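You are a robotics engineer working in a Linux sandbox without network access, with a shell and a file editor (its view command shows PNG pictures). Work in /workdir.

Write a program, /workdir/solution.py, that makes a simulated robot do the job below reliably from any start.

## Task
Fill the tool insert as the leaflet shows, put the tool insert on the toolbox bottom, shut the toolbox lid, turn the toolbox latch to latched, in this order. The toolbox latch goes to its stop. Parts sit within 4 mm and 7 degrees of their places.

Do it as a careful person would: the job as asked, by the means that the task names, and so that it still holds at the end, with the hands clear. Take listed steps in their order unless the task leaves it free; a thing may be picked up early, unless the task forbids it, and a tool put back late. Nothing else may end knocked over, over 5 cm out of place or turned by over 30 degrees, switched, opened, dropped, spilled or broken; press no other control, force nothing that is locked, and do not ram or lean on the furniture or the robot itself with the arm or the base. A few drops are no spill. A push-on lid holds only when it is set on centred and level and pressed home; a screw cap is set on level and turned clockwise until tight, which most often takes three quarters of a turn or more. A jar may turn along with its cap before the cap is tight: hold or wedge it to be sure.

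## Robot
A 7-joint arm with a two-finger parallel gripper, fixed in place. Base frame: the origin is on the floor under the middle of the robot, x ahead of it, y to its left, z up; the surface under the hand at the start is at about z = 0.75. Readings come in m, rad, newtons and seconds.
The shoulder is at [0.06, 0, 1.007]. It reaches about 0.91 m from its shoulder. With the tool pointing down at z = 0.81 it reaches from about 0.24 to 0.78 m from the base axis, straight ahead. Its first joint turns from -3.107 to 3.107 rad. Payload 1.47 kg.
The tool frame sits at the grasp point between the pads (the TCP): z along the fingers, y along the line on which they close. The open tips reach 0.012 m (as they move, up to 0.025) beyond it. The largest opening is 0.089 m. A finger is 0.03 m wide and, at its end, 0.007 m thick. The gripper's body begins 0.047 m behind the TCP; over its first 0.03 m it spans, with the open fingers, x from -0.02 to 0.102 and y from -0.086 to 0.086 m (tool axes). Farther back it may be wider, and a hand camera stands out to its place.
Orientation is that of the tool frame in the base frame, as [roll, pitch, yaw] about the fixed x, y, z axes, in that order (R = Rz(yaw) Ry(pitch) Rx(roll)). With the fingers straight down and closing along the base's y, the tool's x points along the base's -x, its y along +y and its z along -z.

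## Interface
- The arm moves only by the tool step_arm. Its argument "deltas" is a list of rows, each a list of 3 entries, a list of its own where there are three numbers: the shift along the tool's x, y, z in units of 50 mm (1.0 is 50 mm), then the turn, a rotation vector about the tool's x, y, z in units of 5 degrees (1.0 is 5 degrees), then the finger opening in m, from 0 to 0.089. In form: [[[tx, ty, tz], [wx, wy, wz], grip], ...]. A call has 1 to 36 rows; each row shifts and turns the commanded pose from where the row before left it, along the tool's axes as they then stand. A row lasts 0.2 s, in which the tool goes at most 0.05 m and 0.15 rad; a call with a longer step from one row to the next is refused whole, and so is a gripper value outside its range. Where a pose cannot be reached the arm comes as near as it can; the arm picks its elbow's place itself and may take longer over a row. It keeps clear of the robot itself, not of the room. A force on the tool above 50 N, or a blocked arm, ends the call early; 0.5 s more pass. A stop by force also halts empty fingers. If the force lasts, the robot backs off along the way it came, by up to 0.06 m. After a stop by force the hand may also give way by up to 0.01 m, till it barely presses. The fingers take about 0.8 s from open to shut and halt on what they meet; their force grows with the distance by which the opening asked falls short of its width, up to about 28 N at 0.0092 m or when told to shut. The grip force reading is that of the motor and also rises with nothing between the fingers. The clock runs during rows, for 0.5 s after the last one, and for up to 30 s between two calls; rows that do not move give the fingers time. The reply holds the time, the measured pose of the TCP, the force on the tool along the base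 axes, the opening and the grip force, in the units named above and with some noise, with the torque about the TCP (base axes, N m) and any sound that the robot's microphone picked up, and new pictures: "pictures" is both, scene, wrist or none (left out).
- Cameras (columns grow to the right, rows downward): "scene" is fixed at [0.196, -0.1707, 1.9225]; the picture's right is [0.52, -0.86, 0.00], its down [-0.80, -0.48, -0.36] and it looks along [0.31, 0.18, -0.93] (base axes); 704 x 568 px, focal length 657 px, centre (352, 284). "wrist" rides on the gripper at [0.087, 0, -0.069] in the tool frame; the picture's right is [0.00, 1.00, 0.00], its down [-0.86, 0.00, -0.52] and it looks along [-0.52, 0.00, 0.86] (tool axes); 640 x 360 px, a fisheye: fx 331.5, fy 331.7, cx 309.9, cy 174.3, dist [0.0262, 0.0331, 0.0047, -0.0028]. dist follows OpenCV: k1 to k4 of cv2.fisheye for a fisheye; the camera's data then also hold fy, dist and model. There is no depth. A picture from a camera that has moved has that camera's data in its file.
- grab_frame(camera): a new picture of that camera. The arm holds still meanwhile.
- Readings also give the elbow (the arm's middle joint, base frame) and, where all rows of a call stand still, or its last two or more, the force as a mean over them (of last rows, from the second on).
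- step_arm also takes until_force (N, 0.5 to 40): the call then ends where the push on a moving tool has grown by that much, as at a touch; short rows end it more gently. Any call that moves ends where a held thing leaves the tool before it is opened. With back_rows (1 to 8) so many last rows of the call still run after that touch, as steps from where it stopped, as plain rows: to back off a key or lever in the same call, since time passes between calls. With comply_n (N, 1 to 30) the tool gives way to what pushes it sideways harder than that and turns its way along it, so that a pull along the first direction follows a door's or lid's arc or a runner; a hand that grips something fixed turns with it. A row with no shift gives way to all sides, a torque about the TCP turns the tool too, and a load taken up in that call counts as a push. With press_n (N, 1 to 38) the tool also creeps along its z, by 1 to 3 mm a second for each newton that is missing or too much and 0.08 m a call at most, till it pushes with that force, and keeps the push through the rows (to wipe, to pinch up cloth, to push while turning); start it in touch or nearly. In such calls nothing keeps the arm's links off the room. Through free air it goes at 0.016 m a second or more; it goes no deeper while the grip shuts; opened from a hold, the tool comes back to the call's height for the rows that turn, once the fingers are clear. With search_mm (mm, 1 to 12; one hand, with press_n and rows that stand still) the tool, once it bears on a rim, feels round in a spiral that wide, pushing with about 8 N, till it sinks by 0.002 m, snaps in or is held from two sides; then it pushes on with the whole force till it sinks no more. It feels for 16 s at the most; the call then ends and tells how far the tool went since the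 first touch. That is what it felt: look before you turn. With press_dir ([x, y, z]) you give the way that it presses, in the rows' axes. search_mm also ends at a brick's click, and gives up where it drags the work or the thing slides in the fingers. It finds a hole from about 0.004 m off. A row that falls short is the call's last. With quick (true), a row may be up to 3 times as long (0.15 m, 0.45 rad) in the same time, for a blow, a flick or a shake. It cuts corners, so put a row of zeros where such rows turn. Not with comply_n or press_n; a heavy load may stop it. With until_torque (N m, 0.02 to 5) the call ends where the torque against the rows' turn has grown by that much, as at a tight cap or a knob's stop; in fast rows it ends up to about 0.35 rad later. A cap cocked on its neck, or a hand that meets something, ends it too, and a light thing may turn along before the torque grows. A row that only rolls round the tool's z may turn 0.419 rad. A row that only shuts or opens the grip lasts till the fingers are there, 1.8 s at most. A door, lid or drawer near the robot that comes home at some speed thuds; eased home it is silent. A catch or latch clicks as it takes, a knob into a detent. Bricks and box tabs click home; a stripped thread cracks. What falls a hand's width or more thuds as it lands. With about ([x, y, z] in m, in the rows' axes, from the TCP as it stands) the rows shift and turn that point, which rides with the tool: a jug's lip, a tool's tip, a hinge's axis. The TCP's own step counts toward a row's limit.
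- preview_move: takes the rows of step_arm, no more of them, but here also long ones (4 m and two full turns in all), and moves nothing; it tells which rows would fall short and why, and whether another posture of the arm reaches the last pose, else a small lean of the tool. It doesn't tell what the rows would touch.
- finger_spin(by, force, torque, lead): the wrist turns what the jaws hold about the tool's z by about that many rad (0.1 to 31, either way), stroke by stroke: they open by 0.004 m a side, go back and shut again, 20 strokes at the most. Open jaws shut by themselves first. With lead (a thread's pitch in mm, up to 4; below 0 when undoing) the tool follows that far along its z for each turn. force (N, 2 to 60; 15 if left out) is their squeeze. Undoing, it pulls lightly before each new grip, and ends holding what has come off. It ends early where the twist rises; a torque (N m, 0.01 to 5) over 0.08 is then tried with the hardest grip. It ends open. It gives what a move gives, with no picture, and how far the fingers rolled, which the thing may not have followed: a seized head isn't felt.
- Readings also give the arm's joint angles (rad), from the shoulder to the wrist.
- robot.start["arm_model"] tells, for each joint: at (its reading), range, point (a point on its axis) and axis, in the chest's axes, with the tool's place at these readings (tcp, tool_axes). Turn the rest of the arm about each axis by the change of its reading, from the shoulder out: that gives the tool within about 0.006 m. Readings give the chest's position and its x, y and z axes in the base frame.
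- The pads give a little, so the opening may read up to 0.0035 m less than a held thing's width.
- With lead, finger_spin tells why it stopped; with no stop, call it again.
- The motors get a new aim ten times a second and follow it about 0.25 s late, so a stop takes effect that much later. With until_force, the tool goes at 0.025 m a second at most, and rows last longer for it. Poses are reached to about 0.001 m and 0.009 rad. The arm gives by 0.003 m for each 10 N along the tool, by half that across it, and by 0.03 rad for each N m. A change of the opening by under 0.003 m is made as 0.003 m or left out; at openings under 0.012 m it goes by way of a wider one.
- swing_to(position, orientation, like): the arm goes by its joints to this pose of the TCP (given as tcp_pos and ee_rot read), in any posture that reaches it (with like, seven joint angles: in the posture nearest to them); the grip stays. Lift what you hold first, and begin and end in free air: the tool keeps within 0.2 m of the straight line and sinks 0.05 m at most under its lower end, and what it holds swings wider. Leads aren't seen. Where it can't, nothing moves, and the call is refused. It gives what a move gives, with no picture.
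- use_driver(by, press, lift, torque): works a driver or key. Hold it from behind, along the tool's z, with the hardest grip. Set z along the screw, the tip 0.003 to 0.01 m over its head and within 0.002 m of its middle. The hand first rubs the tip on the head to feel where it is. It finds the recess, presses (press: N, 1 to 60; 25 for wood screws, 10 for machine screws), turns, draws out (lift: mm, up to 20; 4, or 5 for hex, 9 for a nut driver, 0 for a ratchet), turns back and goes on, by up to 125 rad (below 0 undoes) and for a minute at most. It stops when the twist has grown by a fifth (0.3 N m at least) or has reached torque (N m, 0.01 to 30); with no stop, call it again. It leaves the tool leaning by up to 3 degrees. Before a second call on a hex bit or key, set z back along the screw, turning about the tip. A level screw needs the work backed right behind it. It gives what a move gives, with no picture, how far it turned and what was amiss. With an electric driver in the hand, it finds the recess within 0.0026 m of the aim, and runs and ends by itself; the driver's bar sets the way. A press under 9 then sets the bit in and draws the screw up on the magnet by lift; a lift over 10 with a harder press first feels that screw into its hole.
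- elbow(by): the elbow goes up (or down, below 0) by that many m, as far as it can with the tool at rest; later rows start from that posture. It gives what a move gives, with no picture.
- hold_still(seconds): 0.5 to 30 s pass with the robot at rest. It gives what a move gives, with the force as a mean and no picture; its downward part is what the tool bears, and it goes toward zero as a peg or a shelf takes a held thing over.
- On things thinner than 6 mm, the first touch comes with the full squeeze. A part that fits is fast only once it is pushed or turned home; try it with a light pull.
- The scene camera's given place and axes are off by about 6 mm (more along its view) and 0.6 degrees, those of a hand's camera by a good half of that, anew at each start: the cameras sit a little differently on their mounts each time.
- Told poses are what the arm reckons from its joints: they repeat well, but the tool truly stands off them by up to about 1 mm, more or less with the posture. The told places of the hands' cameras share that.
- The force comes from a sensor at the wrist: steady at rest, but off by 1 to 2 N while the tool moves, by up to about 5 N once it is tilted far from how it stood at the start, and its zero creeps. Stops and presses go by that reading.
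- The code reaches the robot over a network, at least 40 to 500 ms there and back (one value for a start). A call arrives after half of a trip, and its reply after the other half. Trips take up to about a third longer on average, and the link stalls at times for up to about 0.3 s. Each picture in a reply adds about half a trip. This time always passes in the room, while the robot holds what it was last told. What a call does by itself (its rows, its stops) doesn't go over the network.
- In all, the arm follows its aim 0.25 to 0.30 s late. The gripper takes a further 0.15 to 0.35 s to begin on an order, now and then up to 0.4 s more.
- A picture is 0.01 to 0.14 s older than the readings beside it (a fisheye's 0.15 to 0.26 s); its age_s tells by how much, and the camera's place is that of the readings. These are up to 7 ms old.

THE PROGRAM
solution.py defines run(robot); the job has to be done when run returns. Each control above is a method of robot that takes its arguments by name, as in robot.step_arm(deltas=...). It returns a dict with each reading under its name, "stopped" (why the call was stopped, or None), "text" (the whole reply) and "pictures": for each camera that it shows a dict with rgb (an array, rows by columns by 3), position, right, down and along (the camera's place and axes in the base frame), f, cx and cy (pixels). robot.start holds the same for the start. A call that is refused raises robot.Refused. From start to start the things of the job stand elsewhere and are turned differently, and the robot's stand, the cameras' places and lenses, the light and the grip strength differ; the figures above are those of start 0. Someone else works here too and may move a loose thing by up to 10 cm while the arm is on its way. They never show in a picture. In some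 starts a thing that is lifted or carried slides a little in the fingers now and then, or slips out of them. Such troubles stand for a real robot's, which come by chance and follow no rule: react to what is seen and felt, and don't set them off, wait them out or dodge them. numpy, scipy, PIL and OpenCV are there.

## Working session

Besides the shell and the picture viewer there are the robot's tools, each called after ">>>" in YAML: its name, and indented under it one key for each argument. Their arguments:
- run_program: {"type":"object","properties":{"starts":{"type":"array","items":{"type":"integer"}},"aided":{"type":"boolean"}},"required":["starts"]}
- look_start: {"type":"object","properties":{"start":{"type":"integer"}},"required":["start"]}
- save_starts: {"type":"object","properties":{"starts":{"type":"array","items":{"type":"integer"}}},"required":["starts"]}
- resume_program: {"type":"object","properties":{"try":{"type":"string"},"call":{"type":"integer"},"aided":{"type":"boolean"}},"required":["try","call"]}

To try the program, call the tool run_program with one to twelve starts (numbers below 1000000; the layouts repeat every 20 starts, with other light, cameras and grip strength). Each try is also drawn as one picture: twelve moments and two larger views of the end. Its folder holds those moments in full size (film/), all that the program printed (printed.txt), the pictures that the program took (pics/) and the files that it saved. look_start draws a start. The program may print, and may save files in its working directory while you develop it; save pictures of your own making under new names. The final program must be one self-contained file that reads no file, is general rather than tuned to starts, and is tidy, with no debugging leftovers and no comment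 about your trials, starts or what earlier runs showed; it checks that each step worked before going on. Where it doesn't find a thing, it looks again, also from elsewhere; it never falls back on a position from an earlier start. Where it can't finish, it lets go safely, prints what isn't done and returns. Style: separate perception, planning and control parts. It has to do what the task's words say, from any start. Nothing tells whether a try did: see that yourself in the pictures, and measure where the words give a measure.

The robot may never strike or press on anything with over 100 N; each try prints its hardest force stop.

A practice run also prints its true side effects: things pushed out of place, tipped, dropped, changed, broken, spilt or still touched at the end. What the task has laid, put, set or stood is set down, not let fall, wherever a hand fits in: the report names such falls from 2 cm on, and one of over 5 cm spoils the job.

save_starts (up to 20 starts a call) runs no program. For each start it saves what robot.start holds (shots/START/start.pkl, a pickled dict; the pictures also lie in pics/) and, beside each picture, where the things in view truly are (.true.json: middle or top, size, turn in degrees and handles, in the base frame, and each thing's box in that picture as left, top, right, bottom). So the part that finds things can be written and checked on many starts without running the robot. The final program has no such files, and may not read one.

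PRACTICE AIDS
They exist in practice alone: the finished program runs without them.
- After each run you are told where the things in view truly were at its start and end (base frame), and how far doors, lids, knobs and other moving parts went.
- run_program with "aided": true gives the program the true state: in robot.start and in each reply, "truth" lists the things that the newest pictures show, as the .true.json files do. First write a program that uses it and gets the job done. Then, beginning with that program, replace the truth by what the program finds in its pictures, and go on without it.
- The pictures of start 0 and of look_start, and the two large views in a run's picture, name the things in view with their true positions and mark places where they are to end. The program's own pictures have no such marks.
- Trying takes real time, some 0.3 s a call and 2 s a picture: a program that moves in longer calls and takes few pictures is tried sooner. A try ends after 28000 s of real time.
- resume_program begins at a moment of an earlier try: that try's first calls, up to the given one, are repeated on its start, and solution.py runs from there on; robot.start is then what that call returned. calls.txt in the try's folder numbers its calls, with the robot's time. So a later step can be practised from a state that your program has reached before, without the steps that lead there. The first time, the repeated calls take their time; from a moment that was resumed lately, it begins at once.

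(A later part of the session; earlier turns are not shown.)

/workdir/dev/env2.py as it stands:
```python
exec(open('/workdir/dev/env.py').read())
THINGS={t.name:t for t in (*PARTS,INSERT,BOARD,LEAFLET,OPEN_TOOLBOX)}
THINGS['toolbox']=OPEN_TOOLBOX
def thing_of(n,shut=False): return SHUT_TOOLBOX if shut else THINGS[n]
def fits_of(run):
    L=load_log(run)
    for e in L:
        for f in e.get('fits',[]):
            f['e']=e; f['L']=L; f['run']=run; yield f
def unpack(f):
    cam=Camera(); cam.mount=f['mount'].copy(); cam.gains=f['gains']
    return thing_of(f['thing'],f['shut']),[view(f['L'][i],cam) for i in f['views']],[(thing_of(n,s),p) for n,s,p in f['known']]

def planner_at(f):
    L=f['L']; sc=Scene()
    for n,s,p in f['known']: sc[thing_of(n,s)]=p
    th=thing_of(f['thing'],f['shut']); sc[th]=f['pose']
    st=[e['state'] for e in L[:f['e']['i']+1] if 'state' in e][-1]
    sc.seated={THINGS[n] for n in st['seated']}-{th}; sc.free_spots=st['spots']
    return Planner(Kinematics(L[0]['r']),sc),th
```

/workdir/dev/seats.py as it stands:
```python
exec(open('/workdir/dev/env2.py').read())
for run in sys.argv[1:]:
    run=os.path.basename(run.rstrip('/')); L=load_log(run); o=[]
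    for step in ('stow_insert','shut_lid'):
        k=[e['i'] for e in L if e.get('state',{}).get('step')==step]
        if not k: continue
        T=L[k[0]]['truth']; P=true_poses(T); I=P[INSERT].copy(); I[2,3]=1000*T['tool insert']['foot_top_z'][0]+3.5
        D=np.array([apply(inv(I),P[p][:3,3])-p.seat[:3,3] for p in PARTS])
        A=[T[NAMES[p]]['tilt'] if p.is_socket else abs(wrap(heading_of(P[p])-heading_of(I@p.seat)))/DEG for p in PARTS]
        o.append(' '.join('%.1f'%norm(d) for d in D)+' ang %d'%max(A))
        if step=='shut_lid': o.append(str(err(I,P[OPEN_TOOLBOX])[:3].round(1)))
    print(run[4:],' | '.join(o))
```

>>> run_program:
  starts: [72,75,67,71,62,79,63,66,68,77,78,64]
  aided: true

```text
start 72: the program ran to its end; ended at 1101 s after 397 calls; force stops 0; side effects: none; picture: runs/020_start72/film.png
truly, at the start (base frame, m): tool insert middle [0.579, 0.015, 0.782], turned -95.0 degrees; big cross-head screwdriver middle [0.52, -0.216, 0.76], turned -81.0 degrees; mains tester screwdriver middle [0.612, -0.207, 0.756], turned -70.0 degrees; slim flat screwdriver middle [0.528, -0.403, 0.755], turned 87.0 degrees; slim cross-head screwdriver middle [0.619, -0.437, 0.755], turned 63.0 degrees; red wrench socket middle [0.726, 0.003, 0.771], turned -3.0 degrees; yellow wrench socket middle [0.692, 0.051, 0.771], turned -90.0 degrees; green wrench socket middle [0.748, -0.041, 0.771], turned -90.0 degrees; white wrench socket middle [0.672, 0.011, 0.771], turned -75.0 degrees; purple wrench socket middle [0.748, 0.051, 0.771], turned -90.0 degrees; pink wrench socket middle [0.763, 0.017, 0.771], turned 25.0 degrees; toolbox bottom top [0.637, 0.342, 0.754], turned -109.0 degrees; toolbox lid middle [0.775,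 0.294, 0.897], turned to 120.0 degrees (shut 0.0, open 120.0); toolbox latch middle [0.575, 0.364, 0.81], turned to 160.0 degrees (shut 0.0, open 160.0)
truly, at the end (base frame, m): toolbox lid middle [0.651, 0.341, 0.871], turned to -0.0 degrees (shut 0.0, open 120.0); toolbox latch middle [0.574, 0.369, 0.846], turned to -0.0 degrees (shut 0.0, open 160.0); toolbox handle middle [0.678, 0.331, 0.88], turned to -0.0 degrees (shut 0.0, open 90.0); toolbox middle [0.648, 0.342, 0.797], turned -110.0 degrees
truly, parts that move: toolbox lid turns from 0 (shut) to 120 (open) degrees: 120 at the start, -0 to 120 on the way, -0 at the end; toolbox latch turns from 0 (shut) to 160 (open) degrees: 160 at the start, -0 to 160 on the way, -0 at the end; right tray link turns from 0 (shut) to 120 (open) degrees: 120 at the start, 120 to 120 on the way, 120 at the end; toolbox tray turns from 0 (shut) to 120 (open) degrees: 120 at the start, -0 to 120 on the way, -0 at the end; tester flag label turns from 0 (shut) to 170 (open) degrees: 4 at the start, -5.1 to 4.1 on the way, -4.4 at the end; left tray link turns from 0 (shut) to 120 (open) degrees: 120 at the start, -0 to 120 on the way, -0 at the end; toolbox handle turns from 0 (shut) to 90 (open) degrees: -0 at the start, -0 to -0 on the way, -0 at the end
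Setback: the open toolbox isn't where it was
Done.

start 75: the program ran to its end; ended at 910 s after 327 calls; force stops 0; side effects: none; picture: runs/020_start75/film.png
truly, at the start (base frame, m): tool insert middle [0.544, 0.023, 0.782], turned -91.0 degrees; big cross-head screwdriver middle [0.504, -0.223, 0.76], turned -88.0 degrees; mains tester screwdriver middle [0.628, -0.178, 0.756], turned -65.0 degrees; slim flat screwdriver middle [0.451, -0.328, 0.755], turned 97.0 degrees; slim cross-head screwdriver middle [0.501, -0.464, 0.755], turned 20.0 degrees; red wrench socket middle [0.698, 0.005, 0.771], turned -90.0 degrees; yellow wrench socket middle [0.642, 0.051, 0.771], turned -90.0 degrees; green wrench socket middle [0.698, -0.041, 0.771], turned -90.0 degrees; white wrench socket middle [0.642, -0.041, 0.771], turned -90.0 degrees; purple wrench socket middle [0.698, 0.051, 0.771], turned -90.0 degrees; pink wrench socket middle [0.642, 0.005, 0.771], turned -90.0 degrees; toolbox bottom top [0.59, 0.335, 0.754], turned -75.0 degrees; toolbox lid middle [0.732, 0.372, 0.897], turned to 120.0 degrees (shut 0.0, open 120.0); toolbox latch middle [0.526, 0.319, 0.81], turned to 160.0 degrees (shut 0.0, open 160.0)
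truly, at the end (base frame, m): tool insert middle [0.544, 0.02, 0.782], turned -92.0 degrees; big cross-head screwdriver middle [0.513, 0.052, 0.77], turned -92.0 degrees; mains tester screwdriver middle [0.542, 0.038, 0.769], turned 87.0 degrees; slim flat screwdriver middle [0.564, 0.062, 0.768], turned -92.0 degrees; slim cross-head screwdriver middle [0.585, 0.038, 0.768], turned 88.0 degrees; red wrench socket middle [0.574, -0.051, 0.766], turned -68.0 degrees; green wrench socket middle [0.508, -0.048, 0.766], turned 118.0 degrees; white wrench socket middle [0.642, -0.041, 0.771], turned -90.0 degrees; purple wrench socket middle [0.532, -0.063, 0.762], turned -148.0 degrees; pink wrench socket middle [0.507, -0.078, 0.766], turned 103.0 degrees; toolbox bottom top [0.59, 0.335, 0.754], turned -75.0 degrees; toolbox lid middle [0.732, 0.372, 0.897], turned to 120.0 degrees (shut 0.0, open 120.0); toolbox latch middle [0.526, 0.319, 0.81], turned to 160.0 degrees (shut 0.0, open 160.0); tester flag label middle [0.563, 0.056, 0.77], turned to -4.3 degrees (shut 0.0, open 170.0); socket board middle [0.67, 0.005, 0.754], turned -90.0 degrees; leaflet middle [0.842, -0.089, 0.883], turned -93.0 degrees
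truly, parts that move: toolbox lid turns from 0 (shut) to 120 (open) degrees: 120 at the start, 120 to 120 on the way, 120 at the end; toolbox latch turns from 0 (shut) to 160 (open) degrees: 160 at the start, 160 to 160 on the way, 160 at the end; right tray link turns from 0 (shut) to 120 (open) degrees: 120 at the start, 120 to 120 on the way, 120 at the end; toolbox tray turns from 0 (shut) to 120 (open) degrees: 120 at the start, 120 to 120 on the way, 120 at the end; tester flag label turns from 0 (shut) to 170 (open) degrees: 4 at the start, -4.4 to 4.1 on the way, -4.3 at the end
Setback: the purple socket slipped out of the fingers
Setback: the purple socket can't be got at
Setback: the purple socket can't be got at
Setback: the purple socket can't be got at
Setback: the purple socket can't be got at
Setback: the purple socket can't be got at
Setback: the purple socket can't be got at
Setback: the purple socket can't be got at
Setback: the purple socket can't be got at
Setback: the purple socket can't be got at
Not done: filling the tool insert, putting the insert into the toolbox, shutting the lid, latching the toolbox (the purple socket can't be got at).

start 67: the program ran to its end; ended at 617 s after 198 calls; force stops 0; side effects: none; picture: runs/020_start67/film.png
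truly, at the start (base frame, m): tool insert middle [0.596, -0.009, 0.782], turned -92.0 degrees; big cross-head screwdriver middle [0.515, -0.226, 0.76], turned -79.0 degrees; mains tester screwdriver middle [0.664, -0.268, 0.756], turned -40.0 degrees; slim flat screwdriver middle [0.535, -0.403, 0.755], turned 77.0 degrees; slim cross-head screwdriver middle [0.674, -0.452, 0.755], turned 71.0 degrees; red wrench socket middle [0.763, -0.005, 0.771], turned -124.0 degrees; yellow wrench socket middle [0.692, 0.051, 0.771], turned -90.0 degrees; green wrench socket middle [0.748, -0.041, 0.771], turned -90.0 degrees; white wrench socket middle [0.692, -0.041, 0.771], turned -90.0 degrees; purple wrench socket middle [0.748, 0.051, 0.771], turned -90.0 degrees; pink wrench socket middle [0.706, 0.021, 0.771], turned -3.0 degrees; toolbox bottom top [0.627, 0.292, 0.754], turned -107.0 degrees; toolbox lid middle [0.767, 0.251, 0.897], turned to 120.0 degrees (shut 0.0, open 120.0); toolbox latch middle [0.564, 0.311, 0.81], turned to 160.0 degrees (shut 0.0, open 160.0); right tray link middle [0.641, 0.153, 0.851], turned to 120.0 degrees (shut 0.0, open 120.0)
truly, at the end (base frame, m): tool insert middle [0.536, 0.037, 0.782], turned -91.0 degrees; big cross-head screwdriver middle [0.481, -0.182, 0.76], turned -96.0 degrees; mains tester screwdriver middle [0.664, -0.268, 0.756], turned -40.0 degrees; slim cross-head screwdriver middle [0.674, -0.452, 0.755], turned 71.0 degrees; red wrench socket middle [0.763, -0.005, 0.771], turned -124.0 degrees; yellow wrench socket middle [0.692, 0.051, 0.771], turned -90.0 degrees; green wrench socket middle [0.748, -0.041, 0.771], turned -90.0 degrees; white wrench socket middle [0.692, -0.041, 0.771], turned -90.0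 degrees; purple wrench socket middle [0.748, 0.051, 0.771], turned -90.0 degrees; pink wrench socket middle [0.706, 0.021, 0.771], turned -3.0 degrees; toolbox bottom top [0.627, 0.292, 0.754], turned -107.0 degrees; toolbox lid middle [0.767, 0.251, 0.897], turned to 120.0 degrees (shut 0.0, open 120.0); toolbox latch middle [0.564, 0.311, 0.81], turned to 160.0 degrees (shut 0.0, open 160.0); tester flag label middle [0.665, -0.295, 0.754], turned to 4.0 degrees (shut 0.0, open 170.0); socket board middle [0.72, 0.005, 0.754], turned -90.0 degrees; right tray link middle [0.641, 0.153, 0.851], turned to 120.0 degrees (shut 0.0, open 120.0)
truly, parts that move: toolbox lid turns from 0 (shut) to 120 (open) degrees: 120 at the start, 120 to 120 on the way, 120 at the end; toolbox latch turns from 0 (shut) to 160 (open) degrees: 160 at the start, 160 to 160 on the way, 160 at the end; right tray link turns from 0 (shut) to 120 (open) degrees: 120 at the start, 120 to 120 on the way, 120 at the end; toolbox tray turns from 0 (shut) to 120 (open) degrees: 120 at the start, 120 to 120 on the way, 120 at the end; tester flag label turns from 0 (shut) to 170 (open) degrees: 4 at the start, 4 to 4 on the way, 4 at the end
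Setback: the views of the tool insert don't agree
Setback: the big cross-head screwdriver slipped out of the fingers
Setback: the big cross-head screwdriver slipped out of the fingers
Setback: the big cross-head screwdriver slipped out of the fingers
Setback: the big cross-head screwdriver slipped out of the fingers
Setback: the big cross-head screwdriver slipped out of the fingers
Setback: the big cross-head screwdriver slipped out of the fingers
Setback: the big cross-head screwdriver slipped out of the fingers
Setback: the big cross-head screwdriver slipped out of the fingers
Setback: the big cross-head screwdriver slipped out of the fingers
Setback: the big cross-head screwdriver slipped out of the fingers
Not done: filling the tool insert, putting the insert into the toolbox, shutting the lid, latching the toolbox (the big cross-head screwdriver slipped out of the fingers).

start 71: the program ran to its end; ended at 1105 s after 396 calls; force stops 0; side effects: none; picture: runs/020_start71/film.png
truly, at the start (base frame, m): tool insert middle [0.525, 0.104, 0.782], turned -84.0 degrees; big cross-head screwdriver middle [0.464, -0.12, 0.76], turned -72.0 degrees; mains tester screwdriver middle [0.605, -0.099, 0.756], turned -32.0 degrees; slim flat screwdriver middle [0.611, -0.269, 0.755], turned 93.0 degrees; slim cross-head screwdriver middle [0.611, -0.386, 0.755], turned 12.0 degrees; red wrench socket middle [0.698, 0.105, 0.771], turned -90.0 degrees; yellow wrench socket middle [0.642, 0.151, 0.771], turned -90.0 degrees; green wrench socket middle [0.687, 0.07, 0.771], turned -72.0 degrees; white wrench socket middle [0.642, 0.059, 0.771], turned -90.0 degrees; purple wrench socket middle [0.698, 0.151, 0.771], turned -90.0 degrees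; pink wrench socket middle [0.642, 0.105, 0.771], turned -90.0 degrees; toolbox bottom top [0.559, 0.421, 0.754], turned -114.0 degrees; toolbox lid middle [0.693, 0.363, 0.897], turned to 120.0 degrees (shut 0.0, open 120.0); toolbox latch middle [0.499, 0.448, 0.81], turned to 160.0 degrees (shut 0.0, open 160.0); tester flag label middle [0.61, -0.125, 0.754], turned to 4.0 degrees (shut 0.0, open 170.0)
truly, at the end (base frame, m): toolbox lid middle [0.571, 0.415, 0.871], turned to -0.0 degrees (shut 0.0, open 120.0); toolbox latch middle [0.497, 0.449, 0.846], turned to -0.0 degrees (shut 0.0, open 160.0); toolbox handle middle [0.598, 0.404, 0.88], turned to -0.0 degrees (shut 0.0, open 90.0); toolbox middle [0.568, 0.417, 0.797], turned -114.0 degrees
truly, parts that move: toolbox lid turns from 0 (shut) to 120 (open) degrees: 120 at the start, -0 to 120 on the way, -0 at the end; toolbox latch turns from 0 (shut) to 160 (open) degrees: 160 at the start, -0 to 160 on the way, -0 at the end; tester flag label turns from 0 (shut) to 170 (open) degrees: 4 at the start, -3.1 to 4.1 on the way, -2.7 at the end; right tray link turns from 0 (shut) to 120 (open) degrees: 120 at the start, -0 to 120 on the way, -0 at the end; toolbox tray turns from 0 (shut) to 120 (open) degrees: 120 at the start, -0 to 120 on the way, -0 at the end; toolbox handle turns from 0 (shut) to 90 (open) degrees: 0.1 at the start, -0 to 0.1 on the way, -0 at the end; left tray link turns from 0 (shut) to 120 (open) degrees: 120 at the start, 120 to 120 on the way, 120 at the end
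Done.

start 62: the program ran to its end; ended at 1053 s after 407 calls; force stops 0; side effects: none; picture: runs/020_start62/film.png
truly, at the start (base frame, m): tool insert middle [0.527, 0.045, 0.782], turned 90.0 degrees; big cross-head screwdriver middle [0.502, -0.182, 0.76], turned -93.0 degrees; mains tester screwdriver middle [0.574, -0.19, 0.756], turned -73.0 degrees; slim flat screwdriver middle [0.459, -0.279, 0.755], turned 94.0 degrees; slim cross-head screwdriver middle [0.585, -0.398, 0.755], turned 35.0 degrees; red wrench socket middle [0.698, 0.055, 0.771], turned -90.0 degrees; yellow wrench socket middle [0.656, 0.046, 0.771], turned -173.0 degrees; green wrench socket middle [0.719, 0.009, 0.771], turned 134.0 degrees; white wrench socket middle [0.623, 0.022, 0.771], turned -10.0 degrees; purple wrench socket middle [0.74, 0.102, 0.758], turned 91.0 degrees; pink wrench socket middle [0.673, 0.085, 0.771], turned 21.0 degrees; toolbox bottom top [0.589, 0.385, 0.754], turned -100.0 degrees; toolbox lid middle [0.732, 0.359, 0.897], turned to 120.0 degrees (shut 0.0, open 120.0); toolbox latch middle [0.524, 0.396, 0.81], turned to 160.0 degrees (shut 0.0, open 160.0); tester flag label middle [0.56, -0.214, 0.754], turned to 4.0 degrees (shut 0.0, open 170.0)
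truly, at the end (base frame, m): toolbox lid middle [0.603, 0.377, 0.871], turned to -0.0 degrees (shut 0.0, open 120.0); toolbox latch middle [0.523, 0.391, 0.846], turned to -0.0 degrees (shut 0.0, open 160.0); toolbox handle middle [0.632, 0.372, 0.88], turned to -0.0 degrees (shut 0.0, open 90.0); toolbox middle [0.6, 0.378, 0.797], turned -100.0 degrees
truly, parts that move: toolbox lid turns from 0 (shut) to 120 (open) degrees: 120 at the start, -0 to 120 on the way, -0 at the end; toolbox latch turns from 0 (shut) to 160 (open) degrees: 160 at the start, -0 to 160 on the way, -0 at the end; tester flag label turns from 0 (shut) to 170 (open) degrees: 4 at the start, -2.7 to 4.1 on the way, -2.6 at the end; right tray link turns from 0 (shut) to 120 (open) degrees: 120 at the start, -0 to 120 on the way, -0 at the end; toolbox tray turns from 0 (shut) to 120 (open) degrees: 120 at the start, -0 to 120 on the way, -0 at the end; left tray link turns from 0 (shut) to 120 (open) degrees: 120 at the start, 120 to 120 on the way, 120 at the end; toolbox handle turns from 0 (shut) to 90 (open) degrees: -0 at the start, -0 to -0 on the way, -0 at the end
Done.

start 79: the program ran to its end; ended at 1089 s after 425 calls; force stops 0; side effects: none; picture: runs/020_start79/film.png
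truly, at the start (base frame, m): tool insert middle [0.585, -0.029, 0.782], turned -90.0 degrees; big cross-head screwdriver middle [0.518, -0.246, 0.76], turned -58.0 degrees; mains tester screwdriver middle [0.672, -0.228, 0.756], turned -67.0 degrees; slim flat screwdriver middle [0.654, -0.358, 0.755], turned -22.0 degrees; slim cross-head screwdriver middle [0.577, -0.507, 0.755], turned 2.0 degrees; red wrench socket middle [0.671, -0.083, 0.771], turned 169.0 degrees; yellow wrench socket middle [0.692, 0.001, 0.771], turned -90.0 degrees; green wrench socket middle [0.748, -0.091, 0.771], turned -90.0 degrees; white wrench socket middle [0.707, -0.083, 0.771], turned 32.0 degrees; purple wrench socket middle [0.748, 0.001, 0.771], turned -90.0 degrees; pink wrench socket middle [0.651, -0.046, 0.759], turned 89.0 degrees; toolbox bottom top [0.623, 0.271, 0.754], turned -99.0 degrees; toolbox lid middle [0.767, 0.248, 0.897], turned to 120.0 degrees (shut 0.0, open 120.0); toolbox latch middle [0.558, 0.282, 0.81], turned to 160.0 degrees (shut 0.0, open 160.0); right tray link middle [0.654, 0.134, 0.851], turned to 120.0 degrees (shut 0.0, open 120.0)
truly, at the end (base frame, m): toolbox lid middle [0.639, 0.268, 0.871], turned to -0.0 degrees (shut 0.0, open 120.0); toolbox latch middle [0.558, 0.282, 0.846], turned to -0.0 degrees (shut 0.0, open 160.0); toolbox handle middle [0.667, 0.263, 0.88], turned to -0.0 degrees (shut 0.0, open 90.0); toolbox middle [0.635, 0.269, 0.797], turned -100.0 degrees
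truly, parts that move: toolbox lid turns from 0 (shut) to 120 (open) degrees: 120 at the start, -0 to 120 on the way, -0 at the end; toolbox latch turns from 0 (shut) to 160 (open) degrees: 160 at the start, -0 to 160 on the way, -0 at the end; right tray link turns from 0 (shut) to 120 (open) degrees: 120 at the start, -0 to 120 on the way, -0 at the end; toolbox tray turns from 0 (shut) to 120 (open) degrees: 120 at the start, -0 to 120 on the way, -0 at the end; tester flag label turns from 0 (shut) to 170 (open) degrees: 4 at the start, -5.2 to 4.1 on the way, -4.7 at the end; left tray link turns from 0 (shut) to 120 (open) degrees: 120 at the start, -0 to 120 on the way, -0 at the end; toolbox handle turns from 0 (shut) to 90 (open) degrees: -0 at the start, -0 to -0 on the way, -0 at the end
Done.

start 63: the program ran to its end; ended at 1005 s after 394 calls; force stops 0; side effects: none; picture: runs/020_start63/film.png
truly, at the start (base frame, m): tool insert middle [0.483, 0.042, 0.782], turned -57.0 degrees; big cross-head screwdriver middle [0.461, -0.176, 0.76], turned -68.0 degrees; mains tester screwdriver middle [0.545, -0.186, 0.756], turned -84.0 degrees; slim flat screwdriver middle [0.45, -0.411, 0.755], turned 95.0 degrees; slim cross-head screwdriver middle [0.611, -0.429, 0.755], turned 17.0 degrees; red wrench socket middle [0.698, 0.005, 0.771], turned -90.0 degrees; yellow wrench socket middle [0.642, 0.051, 0.771], turned -90.0 degrees; green wrench socket middle [0.667, -0.004, 0.771], turned -146.0 degrees; white wrench socket middle [0.655, -0.042, 0.771], turned -169.0 degrees; purple wrench socket middle [0.693, 0.036, 0.771], turned -134.0 degrees; pink wrench socket middle [0.627, 0.012, 0.771], turned -157.0 degrees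; toolbox bottom top [0.551, 0.337, 0.754], turned -74.0 degrees; toolbox lid middle [0.691, 0.377, 0.897], turned to 120.0 degrees (shut 0.0, open 120.0); toolbox latch middle [0.487, 0.319, 0.81], turned to 160.0 degrees (shut 0.0, open 160.0)
truly, at the end (base frame, m): toolbox lid middle [0.575, 0.334, 0.871], turned to -0.0 degrees (shut 0.0, open 120.0); toolbox latch middle [0.496, 0.314, 0.846], turned to -0.0 degrees (shut 0.0, open 160.0); toolbox handle middle [0.603, 0.341, 0.88], turned to -0.0 degrees (shut 0.0, open 90.0); toolbox middle [0.572, 0.333, 0.797], turned -76.0 degrees; socket board middle [0.67, 0.005, 0.754], turned -90.0 degrees
truly, parts that move: toolbox lid turns from 0 (shut) to 120 (open) degrees: 120 at the start, -0 to 120 on the way, -0 at the end; toolbox latch turns from 0 (shut) to 160 (open) degrees: 160 at the start, -0 to 160 on the way, -0 at the end; right tray link turns from 0 (shut) to 120 (open) degrees: 120 at the start, -0 to 120 on the way, -0 at the end; toolbox tray turns from 0 (shut) to 120 (open) degrees: 120 at the start, -0 to 120 on the way, -0 at the end; tester flag label turns from 0 (shut) to 170 (open) degrees: 4 at the start, -9.7 to 4.1 on the way, -9.2 at the end; left tray link turns from 0 (shut) to 120 (open) degrees: 120 at the start, -0 to 120 on the way, -0 at the end; toolbox handle turns from 0 (shut) to 90 (open) degrees: 0.2 at the start, -0 to 0.2 on the way, -0 at the end
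Setback: the hand was stopped on its way
Setback: the hand was stopped on its way
Done.

start 66: the program ran to its end; ended at 970 s after 390 calls; force stops 0; side effects: none; picture: runs/020_start66/film.png
truly, at the start (base frame, m): tool insert middle [0.529, 0.008, 0.782], turned -83.0 degrees; big cross-head screwdriver middle [0.491, -0.21, 0.76], turned -78.0 degrees; mains tester screwdriver middle [0.619, -0.248, 0.756], turned -73.0 degrees; slim flat screwdriver middle [0.489, -0.421, 0.755], turned 45.0 degrees; slim cross-head screwdriver middle [0.631, -0.493, 0.755], turned 39.0 degrees; red wrench socket middle [0.698, 0.005, 0.771], turned -90.0 degrees; yellow wrench socket middle [0.642, 0.051, 0.771], turned -90.0 degrees; green wrench socket middle [0.698, -0.041, 0.771], turned -90.0 degrees; white wrench socket middle [0.631, -0.039, 0.771], turned -110.0 degrees; purple wrench socket middle [0.698, 0.051, 0.771], turned -90.0 degrees; pink wrench socket middle [0.642, 0.005, 0.771], turned -90.0 degrees; toolbox bottom top [0.566, 0.331, 0.754], turned -63.0 degrees; toolbox lid middle [0.696, 0.398, 0.897], turned to 120.0 degrees (shut 0.0, open 120.0); toolbox latch middle [0.507, 0.301, 0.81], turned to 160.0 degrees (shut 0.0, open 160.0)
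truly, at the end (base frame, m): toolbox lid middle [0.58, 0.338, 0.871], turned to -0.0 degrees (shut 0.0, open 120.0); toolbox latch middle [0.508, 0.3, 0.846], turned to -0.0 degrees (shut 0.0, open 160.0); toolbox handle middle [0.606, 0.351, 0.88], turned to -0.0 degrees (shut 0.0, open 90.0); toolbox middle [0.577, 0.336, 0.797], turned -62.0 degrees
truly, parts that move: toolbox lid turns from 0 (shut) to 120 (open) degrees: 120 at the start, 0 to 120 on the way, -0 at the end; toolbox latch turns from 0 (shut) to 160 (open) degrees: 160 at the start, -0 to 160 on the way, -0 at the end; toolbox tray turns from 0 (shut) to 120 (open) degrees: 120 at the start, 0 to 120 on the way, -0 at the end; right tray link turns from 0 (shut) to 120 (open) degrees: 120 at the start, -0 to 120 on the way, -0 at the end; tester flag label turns from 0 (shut) to 170 (open) degrees: 4 at the start, -7.3 to 4.1 on the way, -6.9 at the end; left tray link turns from 0 (shut) to 120 (open) degrees: 120 at the start, -0 to 120 on the way, -0 at the end; toolbox handle turns from 0 (shut) to 90 (open) degrees: 0 at the start, 0 to 0 on the way, -0 at the end
Setback: the hand was stopped on its way
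Done.

start 68: the program ran to its end; ended at 970 s after 370 calls; force stops 0; side effects: none; picture: runs/020_start68/film.png
truly, at the start (base frame, m): tool insert middle [0.507, 0.008, 0.782], turned 70.0 degrees; big cross-head screwdriver middle [0.482, -0.221, 0.76], turned -68.0 degrees; mains tester screwdriver middle [0.618, -0.229, 0.756], turned -28.0 degrees; slim flat screwdriver middle [0.523, -0.359, 0.755], turned 173.0 degrees; slim cross-head screwdriver middle [0.515, -0.453, 0.755], turned 25.0 degrees; red wrench socket middle [0.717, -0.012, 0.771], turned 11.0 degrees; yellow wrench socket middle [0.672, 0.014, 0.771], turned 174.0 degrees; green wrench socket middle [0.63, 0.054, 0.771], turned -55.0 degrees; white wrench socket middle [0.642, -0.041, 0.771], turned -90.0 degrees; purple wrench socket middle [0.698, 0.051, 0.771], turned -90.0 degrees; pink wrench socket middle [0.642, 0.005, 0.771], turned -90.0 degrees; toolbox bottom top [0.548, 0.338, 0.754], turned -68.0 degrees; toolbox lid middle [0.683, 0.393, 0.897], turned to 120.0 degrees (shut 0.0, open 120.0); toolbox latch middle [0.487, 0.312, 0.81], turned to 160.0 degrees (shut 0.0, open 160.0); right tray link middle [0.647, 0.237, 0.851], turned to 120.0 degrees (shut 0.0, open 120.0); toolbox middle [0.556, 0.341, 0.797], turned -68.0 degrees
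truly, at the end (base frame, m): toolbox lid middle [0.563, 0.34, 0.871], turned to -0.0 degrees (shut 0.0, open 120.0); toolbox latch middle [0.488, 0.309, 0.846], turned to -0.0 degrees (shut 0.0, open 160.0); toolbox handle middle [0.59, 0.351, 0.88], turned to -0.0 degrees (shut 0.0, open 90.0); toolbox middle [0.56, 0.339, 0.797], turned -68.0 degrees; socket board middle [0.67, 0.005, 0.754], turned -90.0 degrees
truly, parts that move: toolbox lid turns from 0 (shut) to 120 (open) degrees: 120 at the start, -0 to 120 on the way, -0 at the end; toolbox latch turns from 0 (shut) to 160 (open) degrees: 160 at the start, -0 to 160 on the way, -0 at the end; right tray link turns from 0 (shut) to 120 (open) degrees: 120 at the start, -0 to 120 on the way, -0 at the end; toolbox tray turns from 0 (shut) to 120 (open) degrees: 120 at the start, -0 to 120 on the way, -0 at the end; tester flag label turns from 0 (shut) to 170 (open) degrees: 4 at the start, -2.6 to 4.1 on the way, -2.4 at the end; left tray link turns from 0 (shut) to 120 (open) degrees: 120 at the start, 120 to 120 on the way, 120 at the end; toolbox handle turns from 0 (shut) to 90 (open) degrees: -0 at the start, -0 to -0 on the way, -0 at the end
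Done.

start 77: the program ran to its end; ended at 1020 s after 355 calls; force stops 0; side effects: none; picture: runs/020_start77/film.png
truly, at the start (base frame, m): tool insert middle [0.525, 0.043, 0.782], turned -94.0 degrees; big cross-head screwdriver middle [0.459, -0.193, 0.76], turned -66.0 degrees; mains tester screwdriver middle [0.635, -0.177, 0.756], turned -23.0 degrees; slim flat screwdriver middle [0.552, -0.325, 0.755], turned 70.0 degrees; slim cross-head screwdriver middle [0.587, -0.454, 0.755], turned 39.0 degrees; red wrench socket middle [0.698, 0.005, 0.771], turned -90.0 degrees; yellow wrench socket middle [0.621, 0.047, 0.771], turned 62.0 degrees; green wrench socket middle [0.698, -0.041, 0.771], turned -90.0 degrees; white wrench socket middle [0.642, -0.041, 0.771], turned -90.0 degrees; purple wrench socket middle [0.698, 0.051, 0.771], turned -90.0 degrees; pink wrench socket middle [0.645, 0.015, 0.771], turned -173.0 degrees; toolbox bottom top [0.59, 0.335, 0.754], turned -69.0 degrees; toolbox lid middle [0.726, 0.388, 0.897], turned to 120.0 degrees (shut 0.0, open 120.0); toolbox latch middle [0.529, 0.311, 0.81], turned to 160.0 degrees (shut 0.0, open 160.0)
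truly, at the end (base frame, m): toolbox lid middle [0.606, 0.338, 0.871], turned to -0.0 degrees (shut 0.0, open 120.0); toolbox latch middle [0.531, 0.307, 0.846], turned to -0.0 degrees (shut 0.0, open 160.0); toolbox handle middle [0.633, 0.348, 0.88], turned to -0.0 degrees (shut 0.0, open 90.0); toolbox middle [0.603, 0.336, 0.797], turned -68.0 degrees; socket board middle [0.67, 0.005, 0.754], turned -90.0 degrees
truly, parts that move: toolbox lid turns from 0 (shut) to 120 (open) degrees: 120 at the start, -0 to 120 on the way, -0 at the end; toolbox latch turns from 0 (shut) to 160 (open) degrees: 160 at the start, -0 to 160 on the way, -0 at the end; right tray link turns from 0 (shut) to 120 (open) degrees: 120 at the start, -0 to 120 on the way, -0 at the end; toolbox tray turns from 0 (shut) to 120 (open) degrees: 120 at the start, -0 to 120 on the way, -0 at the end; tester flag label turns from 0 (shut) to 170 (open) degrees: 4 at the start, -9.6 to 4.1 on the way, -9.1 at the end; left tray link turns from 0 (shut) to 120 (open) degrees: 120 at the start, -0 to 120 on the way, -0 at the end; toolbox handle turns from 0 (shut) to 90 (open) degrees: -0 at the start, -0 to -0 on the way, -0 at the end
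Done.

start 78: the program ran to its end; ended at 1001 s after 372 calls; force stops 0; side effects: none; picture: runs/020_start78/film.png
truly, at the start (base frame, m): tool insert middle [0.53, -0.063, 0.782], turned -37.0 degrees; big cross-head screwdriver middle [0.523, -0.28, 0.76], turned -84.0 degrees; mains tester screwdriver middle [0.679, -0.33, 0.756], turned -41.0 degrees; slim flat screwdriver middle [0.607, -0.465, 0.755], turned 32.0 degrees; slim cross-head screwdriver middle [0.589, -0.528, 0.755], turned 20.0 degrees; red wrench socket middle [0.737, -0.042, 0.771], turned 108.0 degrees; yellow wrench socket middle [0.674, 0.005, 0.771], turned -58.0 degrees; green wrench socket middle [0.745, -0.077, 0.771], turned -92.0 degrees; white wrench socket middle [0.689, -0.075, 0.771], turned -92.0 degrees; purple wrench socket middle [0.738, 0.001, 0.771], turned -144.0 degrees; pink wrench socket middle [0.691, -0.029, 0.771], turned -92.0 degrees; toolbox lid middle [0.743, 0.337, 0.897], turned to 120.0 degrees (shut 0.0, open 120.0); toolbox latch middle [0.54, 0.275, 0.81], turned to 160.0 degrees (shut 0.0, open 160.0)
truly, at the end (base frame, m): toolbox lid middle [0.617, 0.299, 0.871], turned to -0.0 degrees (shut 0.0, open 120.0); toolbox latch middle [0.539, 0.275, 0.846], turned to -0.0 degrees (shut 0.0, open 160.0); toolbox handle middle [0.645, 0.307, 0.88], turned to -0.0 degrees (shut 0.0, open 90.0); toolbox middle [0.614, 0.298, 0.797], turned -73.0 degrees; socket board middle [0.719, -0.03, 0.754], turned -92.0 degrees
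truly, parts that move: toolbox lid turns from 0 (shut) to 120 (open) degrees: 120 at the start, -0 to 120 on the way, -0 at the end; toolbox latch turns from 0 (shut) to 160 (open) degrees: 160 at the start, 0 to 160 on the way, -0 at the end; toolbox tray turns from 0 (shut) to 120 (open) degrees: 120 at the start, -0 to 120 on the way, -0 at the end; right tray link turns from 0 (shut) to 120 (open) degrees: 120 at the start, -0 to 120 on the way, -0 at the end; left tray link turns from 0 (shut) to 120 (open) degrees: 120 at the start, -0 to 120 on the way, -0 at the end; tester flag label turns from 0 (shut) to 170 (open) degrees: 4 at the start, -3.3 to 4.1 on the way, -2.8 at the end; toolbox handle turns from 0 (shut) to 90 (open) degrees: -0 at the start, -0 to -0 on the way, -0 at the end
Setback: the white socket didn't go down over its peg
Done.

start 64: the program ran to its end; ended at 1190 s after 459 calls; force stops 0; side effects: none; picture: runs/020_start64/film.png
truly, at the start (base frame, m): tool insert middle [0.484, -0.34, 0.782], turned -129.0 degrees; big cross-head screwdriver middle [0.28, -0.447, 0.76], turned -100.0 degrees; mains tester screwdriver middle [0.435, -0.524, 0.756], turned -133.0 degrees; slim flat screwdriver middle [0.321, -0.581, 0.755], turned 49.0 degrees; slim cross-head screwdriver middle [0.123, -0.643, 0.755], turned -34.0 degrees; red wrench socket middle [0.603, -0.455, 0.771], turned -135.0 degrees; yellow wrench socket middle [0.586, -0.37, 0.771], turned -71.0 degrees; green wrench socket middle [0.571, -0.487, 0.771], turned -135.0 degrees; white wrench socket middle [0.552, -0.463, 0.771], turned 27.0 degrees; purple wrench socket middle [0.586, -0.428, 0.771], turned 139.0 degrees; pink wrench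 socket middle [0.547, -0.404, 0.771], turned 140.0 degrees; toolbox bottom top [0.731, -0.155, 0.754], turned -136.0 degrees; toolbox lid middle [0.833, -0.26, 0.897], turned to 120.0 degrees (shut 0.0, open 120.0); toolbox latch middle [0.685, -0.108, 0.81], turned to 160.0 degrees (shut 0.0, open 160.0)
truly, at the end (base frame, m): toolbox lid middle [0.743, -0.165, 0.871], turned to -0.0 degrees (shut 0.0, open 120.0); toolbox latch middle [0.687, -0.105, 0.846], turned to -0.0 degrees (shut 0.0, open 160.0); toolbox handle middle [0.763, -0.186, 0.88], turned to -0.0 degrees (shut 0.0, open 90.0); toolbox middle [0.74, -0.162, 0.797], turned -137.0 degrees
truly, parts that move: toolbox lid turns from 0 (shut) to 120 (open) degrees: 120 at the start, -0 to 120 on the way, -0 at the end; toolbox latch turns from 0 (shut) to 160 (open) degrees: 160 at the start, -0 to 160 on the way, -0 at the end; right tray link turns from 0 (shut) to 120 (open) degrees: 120 at the start, 120 to 120 on the way, 120 at the end; toolbox tray turns from 0 (shut) to 120 (open) degrees: 120 at the start, -0 to 120 on the way, -0 at the end; tester flag label turns from 0 (shut) to 170 (open) degrees: 4 at the start, -4.4 to 4.1 on the way, -3.9 at the end; left tray link turns from 0 (shut) to 120 (open) degrees: 120 at the start, -0 to 120 on the way, -0 at the end; toolbox handle turns from 0 (shut) to 90 (open) degrees: -0 at the start, -0 to -0 on the way, -0 at the end
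Setback: the red socket slipped out of the fingers
Setback: the white socket slipped out of the fingers
Done.
```

```bash
cd /workdir; python dev/seats.py runs/020_start{72,71,62,79,63,66,68,77,78,64}; grep -v '^   #' runs/020_start67/p.txt | sed -n 1,62p
```

```text
start72 2.1 0.9 0.6 1.4 1.4 0.7 0.9 1.4 0.8 1.7 ang 0 | 1.6 1.5 1.1 1.6 0.4 0.4 0.6 0.3 0.4 1.2 ang 0 | [2.8 1.  6.5]
start71 1.9 1.4 1.4 0.8 0.7 0.7 0.7 1.1 1.0 0.9 ang 0 | 2.5 1.6 0.9 0.7 0.5 1.4 1.1 0.9 1.4 1.3 ang 0 | [ 2.2 -0.1  6.5]
start62 1.6 1.8 1.4 0.7 1.0 0.8 1.1 1.0 1.1 0.8 ang 0 | 1.8 0.6 1.1 1.1 0.7 0.8 0.6 0.4 0.4 0.6 ang 0 | [2.  0.3 6.5]
start79 1.8 0.9 1.6 0.9 1.3 1.3 1.4 1.3 1.3 1.4 ang 0 | 2.4 1.0 1.4 1.1 0.8 1.1 0.6 0.8 0.9 0.7 ang 0 | [ 4.1 -0.3  6.5]
start63 2.3 2.1 0.5 1.6 1.5 1.1 0.8 1.7 1.4 1.7 ang 1 | 2.2 1.5 1.1 2.3 0.6 0.7 0.6 0.8 0.7 0.5 ang 0 | [ 2.9 -0.8  6.5]
start66 1.8 1.9 1.0 1.4 1.1 0.9 0.8 1.0 0.9 0.9 ang 0 | 1.6 1.9 1.5 1.5 0.4 0.6 0.8 0.6 0.6 0.8 ang 1 | [ 2.2 -0.   6.5]
start68 2.3 1.5 1.7 1.6 1.3 1.4 1.1 1.2 1.5 0.9 ang 0 | 1.8 1.5 1.6 1.3 0.9 1.3 1.0 0.7 1.4 0.8 ang 1 | [ 1.9 -0.7  6.5]
start77 1.6 1.2 1.3 1.0 1.2 0.7 1.2 0.9 1.0 1.1 ang 0 | 2.2 1.1 1.5 1.0 0.6 0.8 0.7 0.6 1.0 0.7 ang 0 | [ 3.2 -0.1  6.5]
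start78 1.7 1.4 1.9 1.7 0.9 1.1 0.8 1.4 1.1 1.6 ang 0 | 1.9 0.9 1.3 1.2 0.8 0.5 0.5 0.7 0.3 0.7 ang 0 | [ 2.9 -0.9  6.5]
start64 2.5 1.5 0.7 1.3 1.3 1.2 0.9 0.8 0.9 1.2 ang 0 | 2.3 1.1 1.2 1.5 1.0 0.9 1.0 0.9 1.5 1.6 ang 1 | [ 2.1 -0.7  6.5]
== take_stock  @0 
== survey  @0 
== learn_camera_mount  @8 
  fit calibra tool inser ok [96] c0.88 s0.0 [ 0.4 -1.   1.  -0.  -0.   0.4]
  fit calibra tool inser FAIL [5] c0.07 s0.0 [ 1.1 -1.6  3.3 -0.   0.   1.9]
  fit calibra tool inser FAIL [7] c0.10 s0.0 [ 0.  -1.2  2.1 -0.  -0.   1.5]
  fit calibra tool inser FAIL [9] c0.07 s0.0 [ 1.2  0.4  2.  -0.   0.  -1. ]
  fit calibra tool inser FAIL [11] c0.09 s0.0 [-0.2 -1.4  1.9 -0.  -0.   0.1]
!! SETBACK the views of the tool insert don't agree @22
== back_off  @22 
== take_stock  @24 
== survey  @24 
== learn_camera_mount  @32 
  fit calibra tool inser ok [95] c0.87 s0.0 [ 0.1  0.4  1.  -0.  -0.  -0.5]
  fit calibra tool inser ok [95] c0.96 s0.0 [ 0.4  0.2  1.9  0.  -0.  -0.5]
  fit calibra tool inser ok [95] c0.95 s0.0 [-0.3 -0.1  2.1  0.   0.  -0.6]
  fit calibra tool inser ok [91] c0.93 s0.0 [ 0.2  1.2  1.8 -0.  -0.  -0.5]
  fit calibra tool inser ok [96] c0.76 s0.0 [-1.3  1.4  1.8  0.  -0.  -0.6]
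  detect big cross- [ 98 100  96] c0.98 s0.6 [ 515.4 -227.6  760.3] -79/-3 9.8s
  detect slim flat  [ 99 100  99] c0.79 s0.8 [ 535.3 -404.9  755.4] 77/0 8.0s
  detect slim cross [ 94 100  84] c0.96 s0.7 [ 673.8 -455.2  755.3] 71/-2 8.4s
  detect mains test [95 95 95 91] c0.66 s0.8 [ 664.5 -269.8  756.5] -40/-2 7.1s
  fit locate board ok [85 79] c0.90 s0.7 [ 0.8 -2.8  0.  -0.   0.   3.9]
  detect green sock [89 82] c0.49 s0.7 [747.1 -42.6 771.5] 42/90 2.5s
  detect yellow soc [84 72] c0.39 s0.6 [691.1  50.3 771.5] -31/90 2.9s
  detect red socket [93 84] c0.50 s0.5 [762.5  -6.6 771.5] -56/90 2.7s
  detect pink socke [84 90] c0.46 s0.3 [705.5  19.6 771.5] -108/90 2.4s
  detect purple soc [100  83] c0.48 s0.5 [747.8  49.7 771.5] 174/89 2.9s
  detect white sock [86 91] c0.67 s0.6 [691.1 -42.6 771.5] 155/90 3.4s
== fill_insert  @48 
== seat big cross-head screwdriver @48 
== find big cross-head screwdriver @48 
  fit locate big cross- ok [87 90] c0.91 s0.6 [-0.9 -1.3  0.1  0.  -0.5 -0.3]
== take big cross-head screwdriver  @52 
  fit keep_up big cross- ok [87] c0.96 s0.0 [ 0.3 -0.3  0.   0.   0.   0. ]
  fit keep_up big cross- ok [94] c0.81 s0.0 [ 0.4  0.2  0.  -0.   0.   0.1]
  fit track_i big cross- ok [81] c0.93 s0.0 [ 0.2 -0.6  0.   0.1  0.2  0.1]
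  fit fit_amo big cross- ok [82] c0.93 s0.0 [ 0.2 -0.6  0.   0.1  0.2  0.1]
!! SETBACK the big cross-head screwdriver slipped out of the fingers @61
== back_off  @61 
== seat big cross-head screwdriver @63 
== find big cross-head screwdriver @63 
  fit locate big cross- ok [83 81] c0.92 s0.5 [-4.4 -0.2  0.4 -0.  -0.6 -0.3]
== take big cross-head screwdriver  @67 
  fit keep_up big cross- ok [92] c0.96 s0.0 [ 0.1 -0.2  0.   0.   0.   0.1]
  fit keep_up big cross- ok [93] c0.95 s0.0 [ 0.1 -0.   0.  -0.   0.   0. ]
  fit track_i big cross- ok [83] c0.88 s0.0 [-0.1 -0.7  0.   0.1  0.2  0.2]
  fit fit_amo big cross- ok [86] c0.88 s0.0 [-0.1 -0.9  0.   0.1  0.2  0.7]
!! SETBACK the big cross-head screwdriver slipped out of the fingers @76
== back_off  @76 
== seat big cross-head screwdriver @78 
== find big cross-head screwdriver @78 
  fit locate big cross- ok [86 84] c0.89 s0.3 [-5.1 -1.8  0.1 -0.  -0.5 -1. ]
== take big cross-head screwdriver  @82 
  fit keep_up big cross- ok [86] c0.96 s0.0 [ 0.3 -0.3  0.  -0.   0.   0.1]
  fit keep_up big cross- ok [94] c0.96 s0.0 [ 0.4  0.3  0.  -0.   0.   0.1]
  fit track_i big cross- ok [81] c0.84 s0.0 [ 0.  -0.8  0.   0.1  0.1  0.2]
  fit fit_amo big cross- ok [81] c0.84 s0.0 [ 0.  -1.1  0.   0.1  0.1  0.6]
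!! SETBACK the big cross-head screwdriver slipped out of the fingers @91
== back_off  @91 
== seat big cross-head screwdriver @93 
== find big cross-head screwdriver @93 
```

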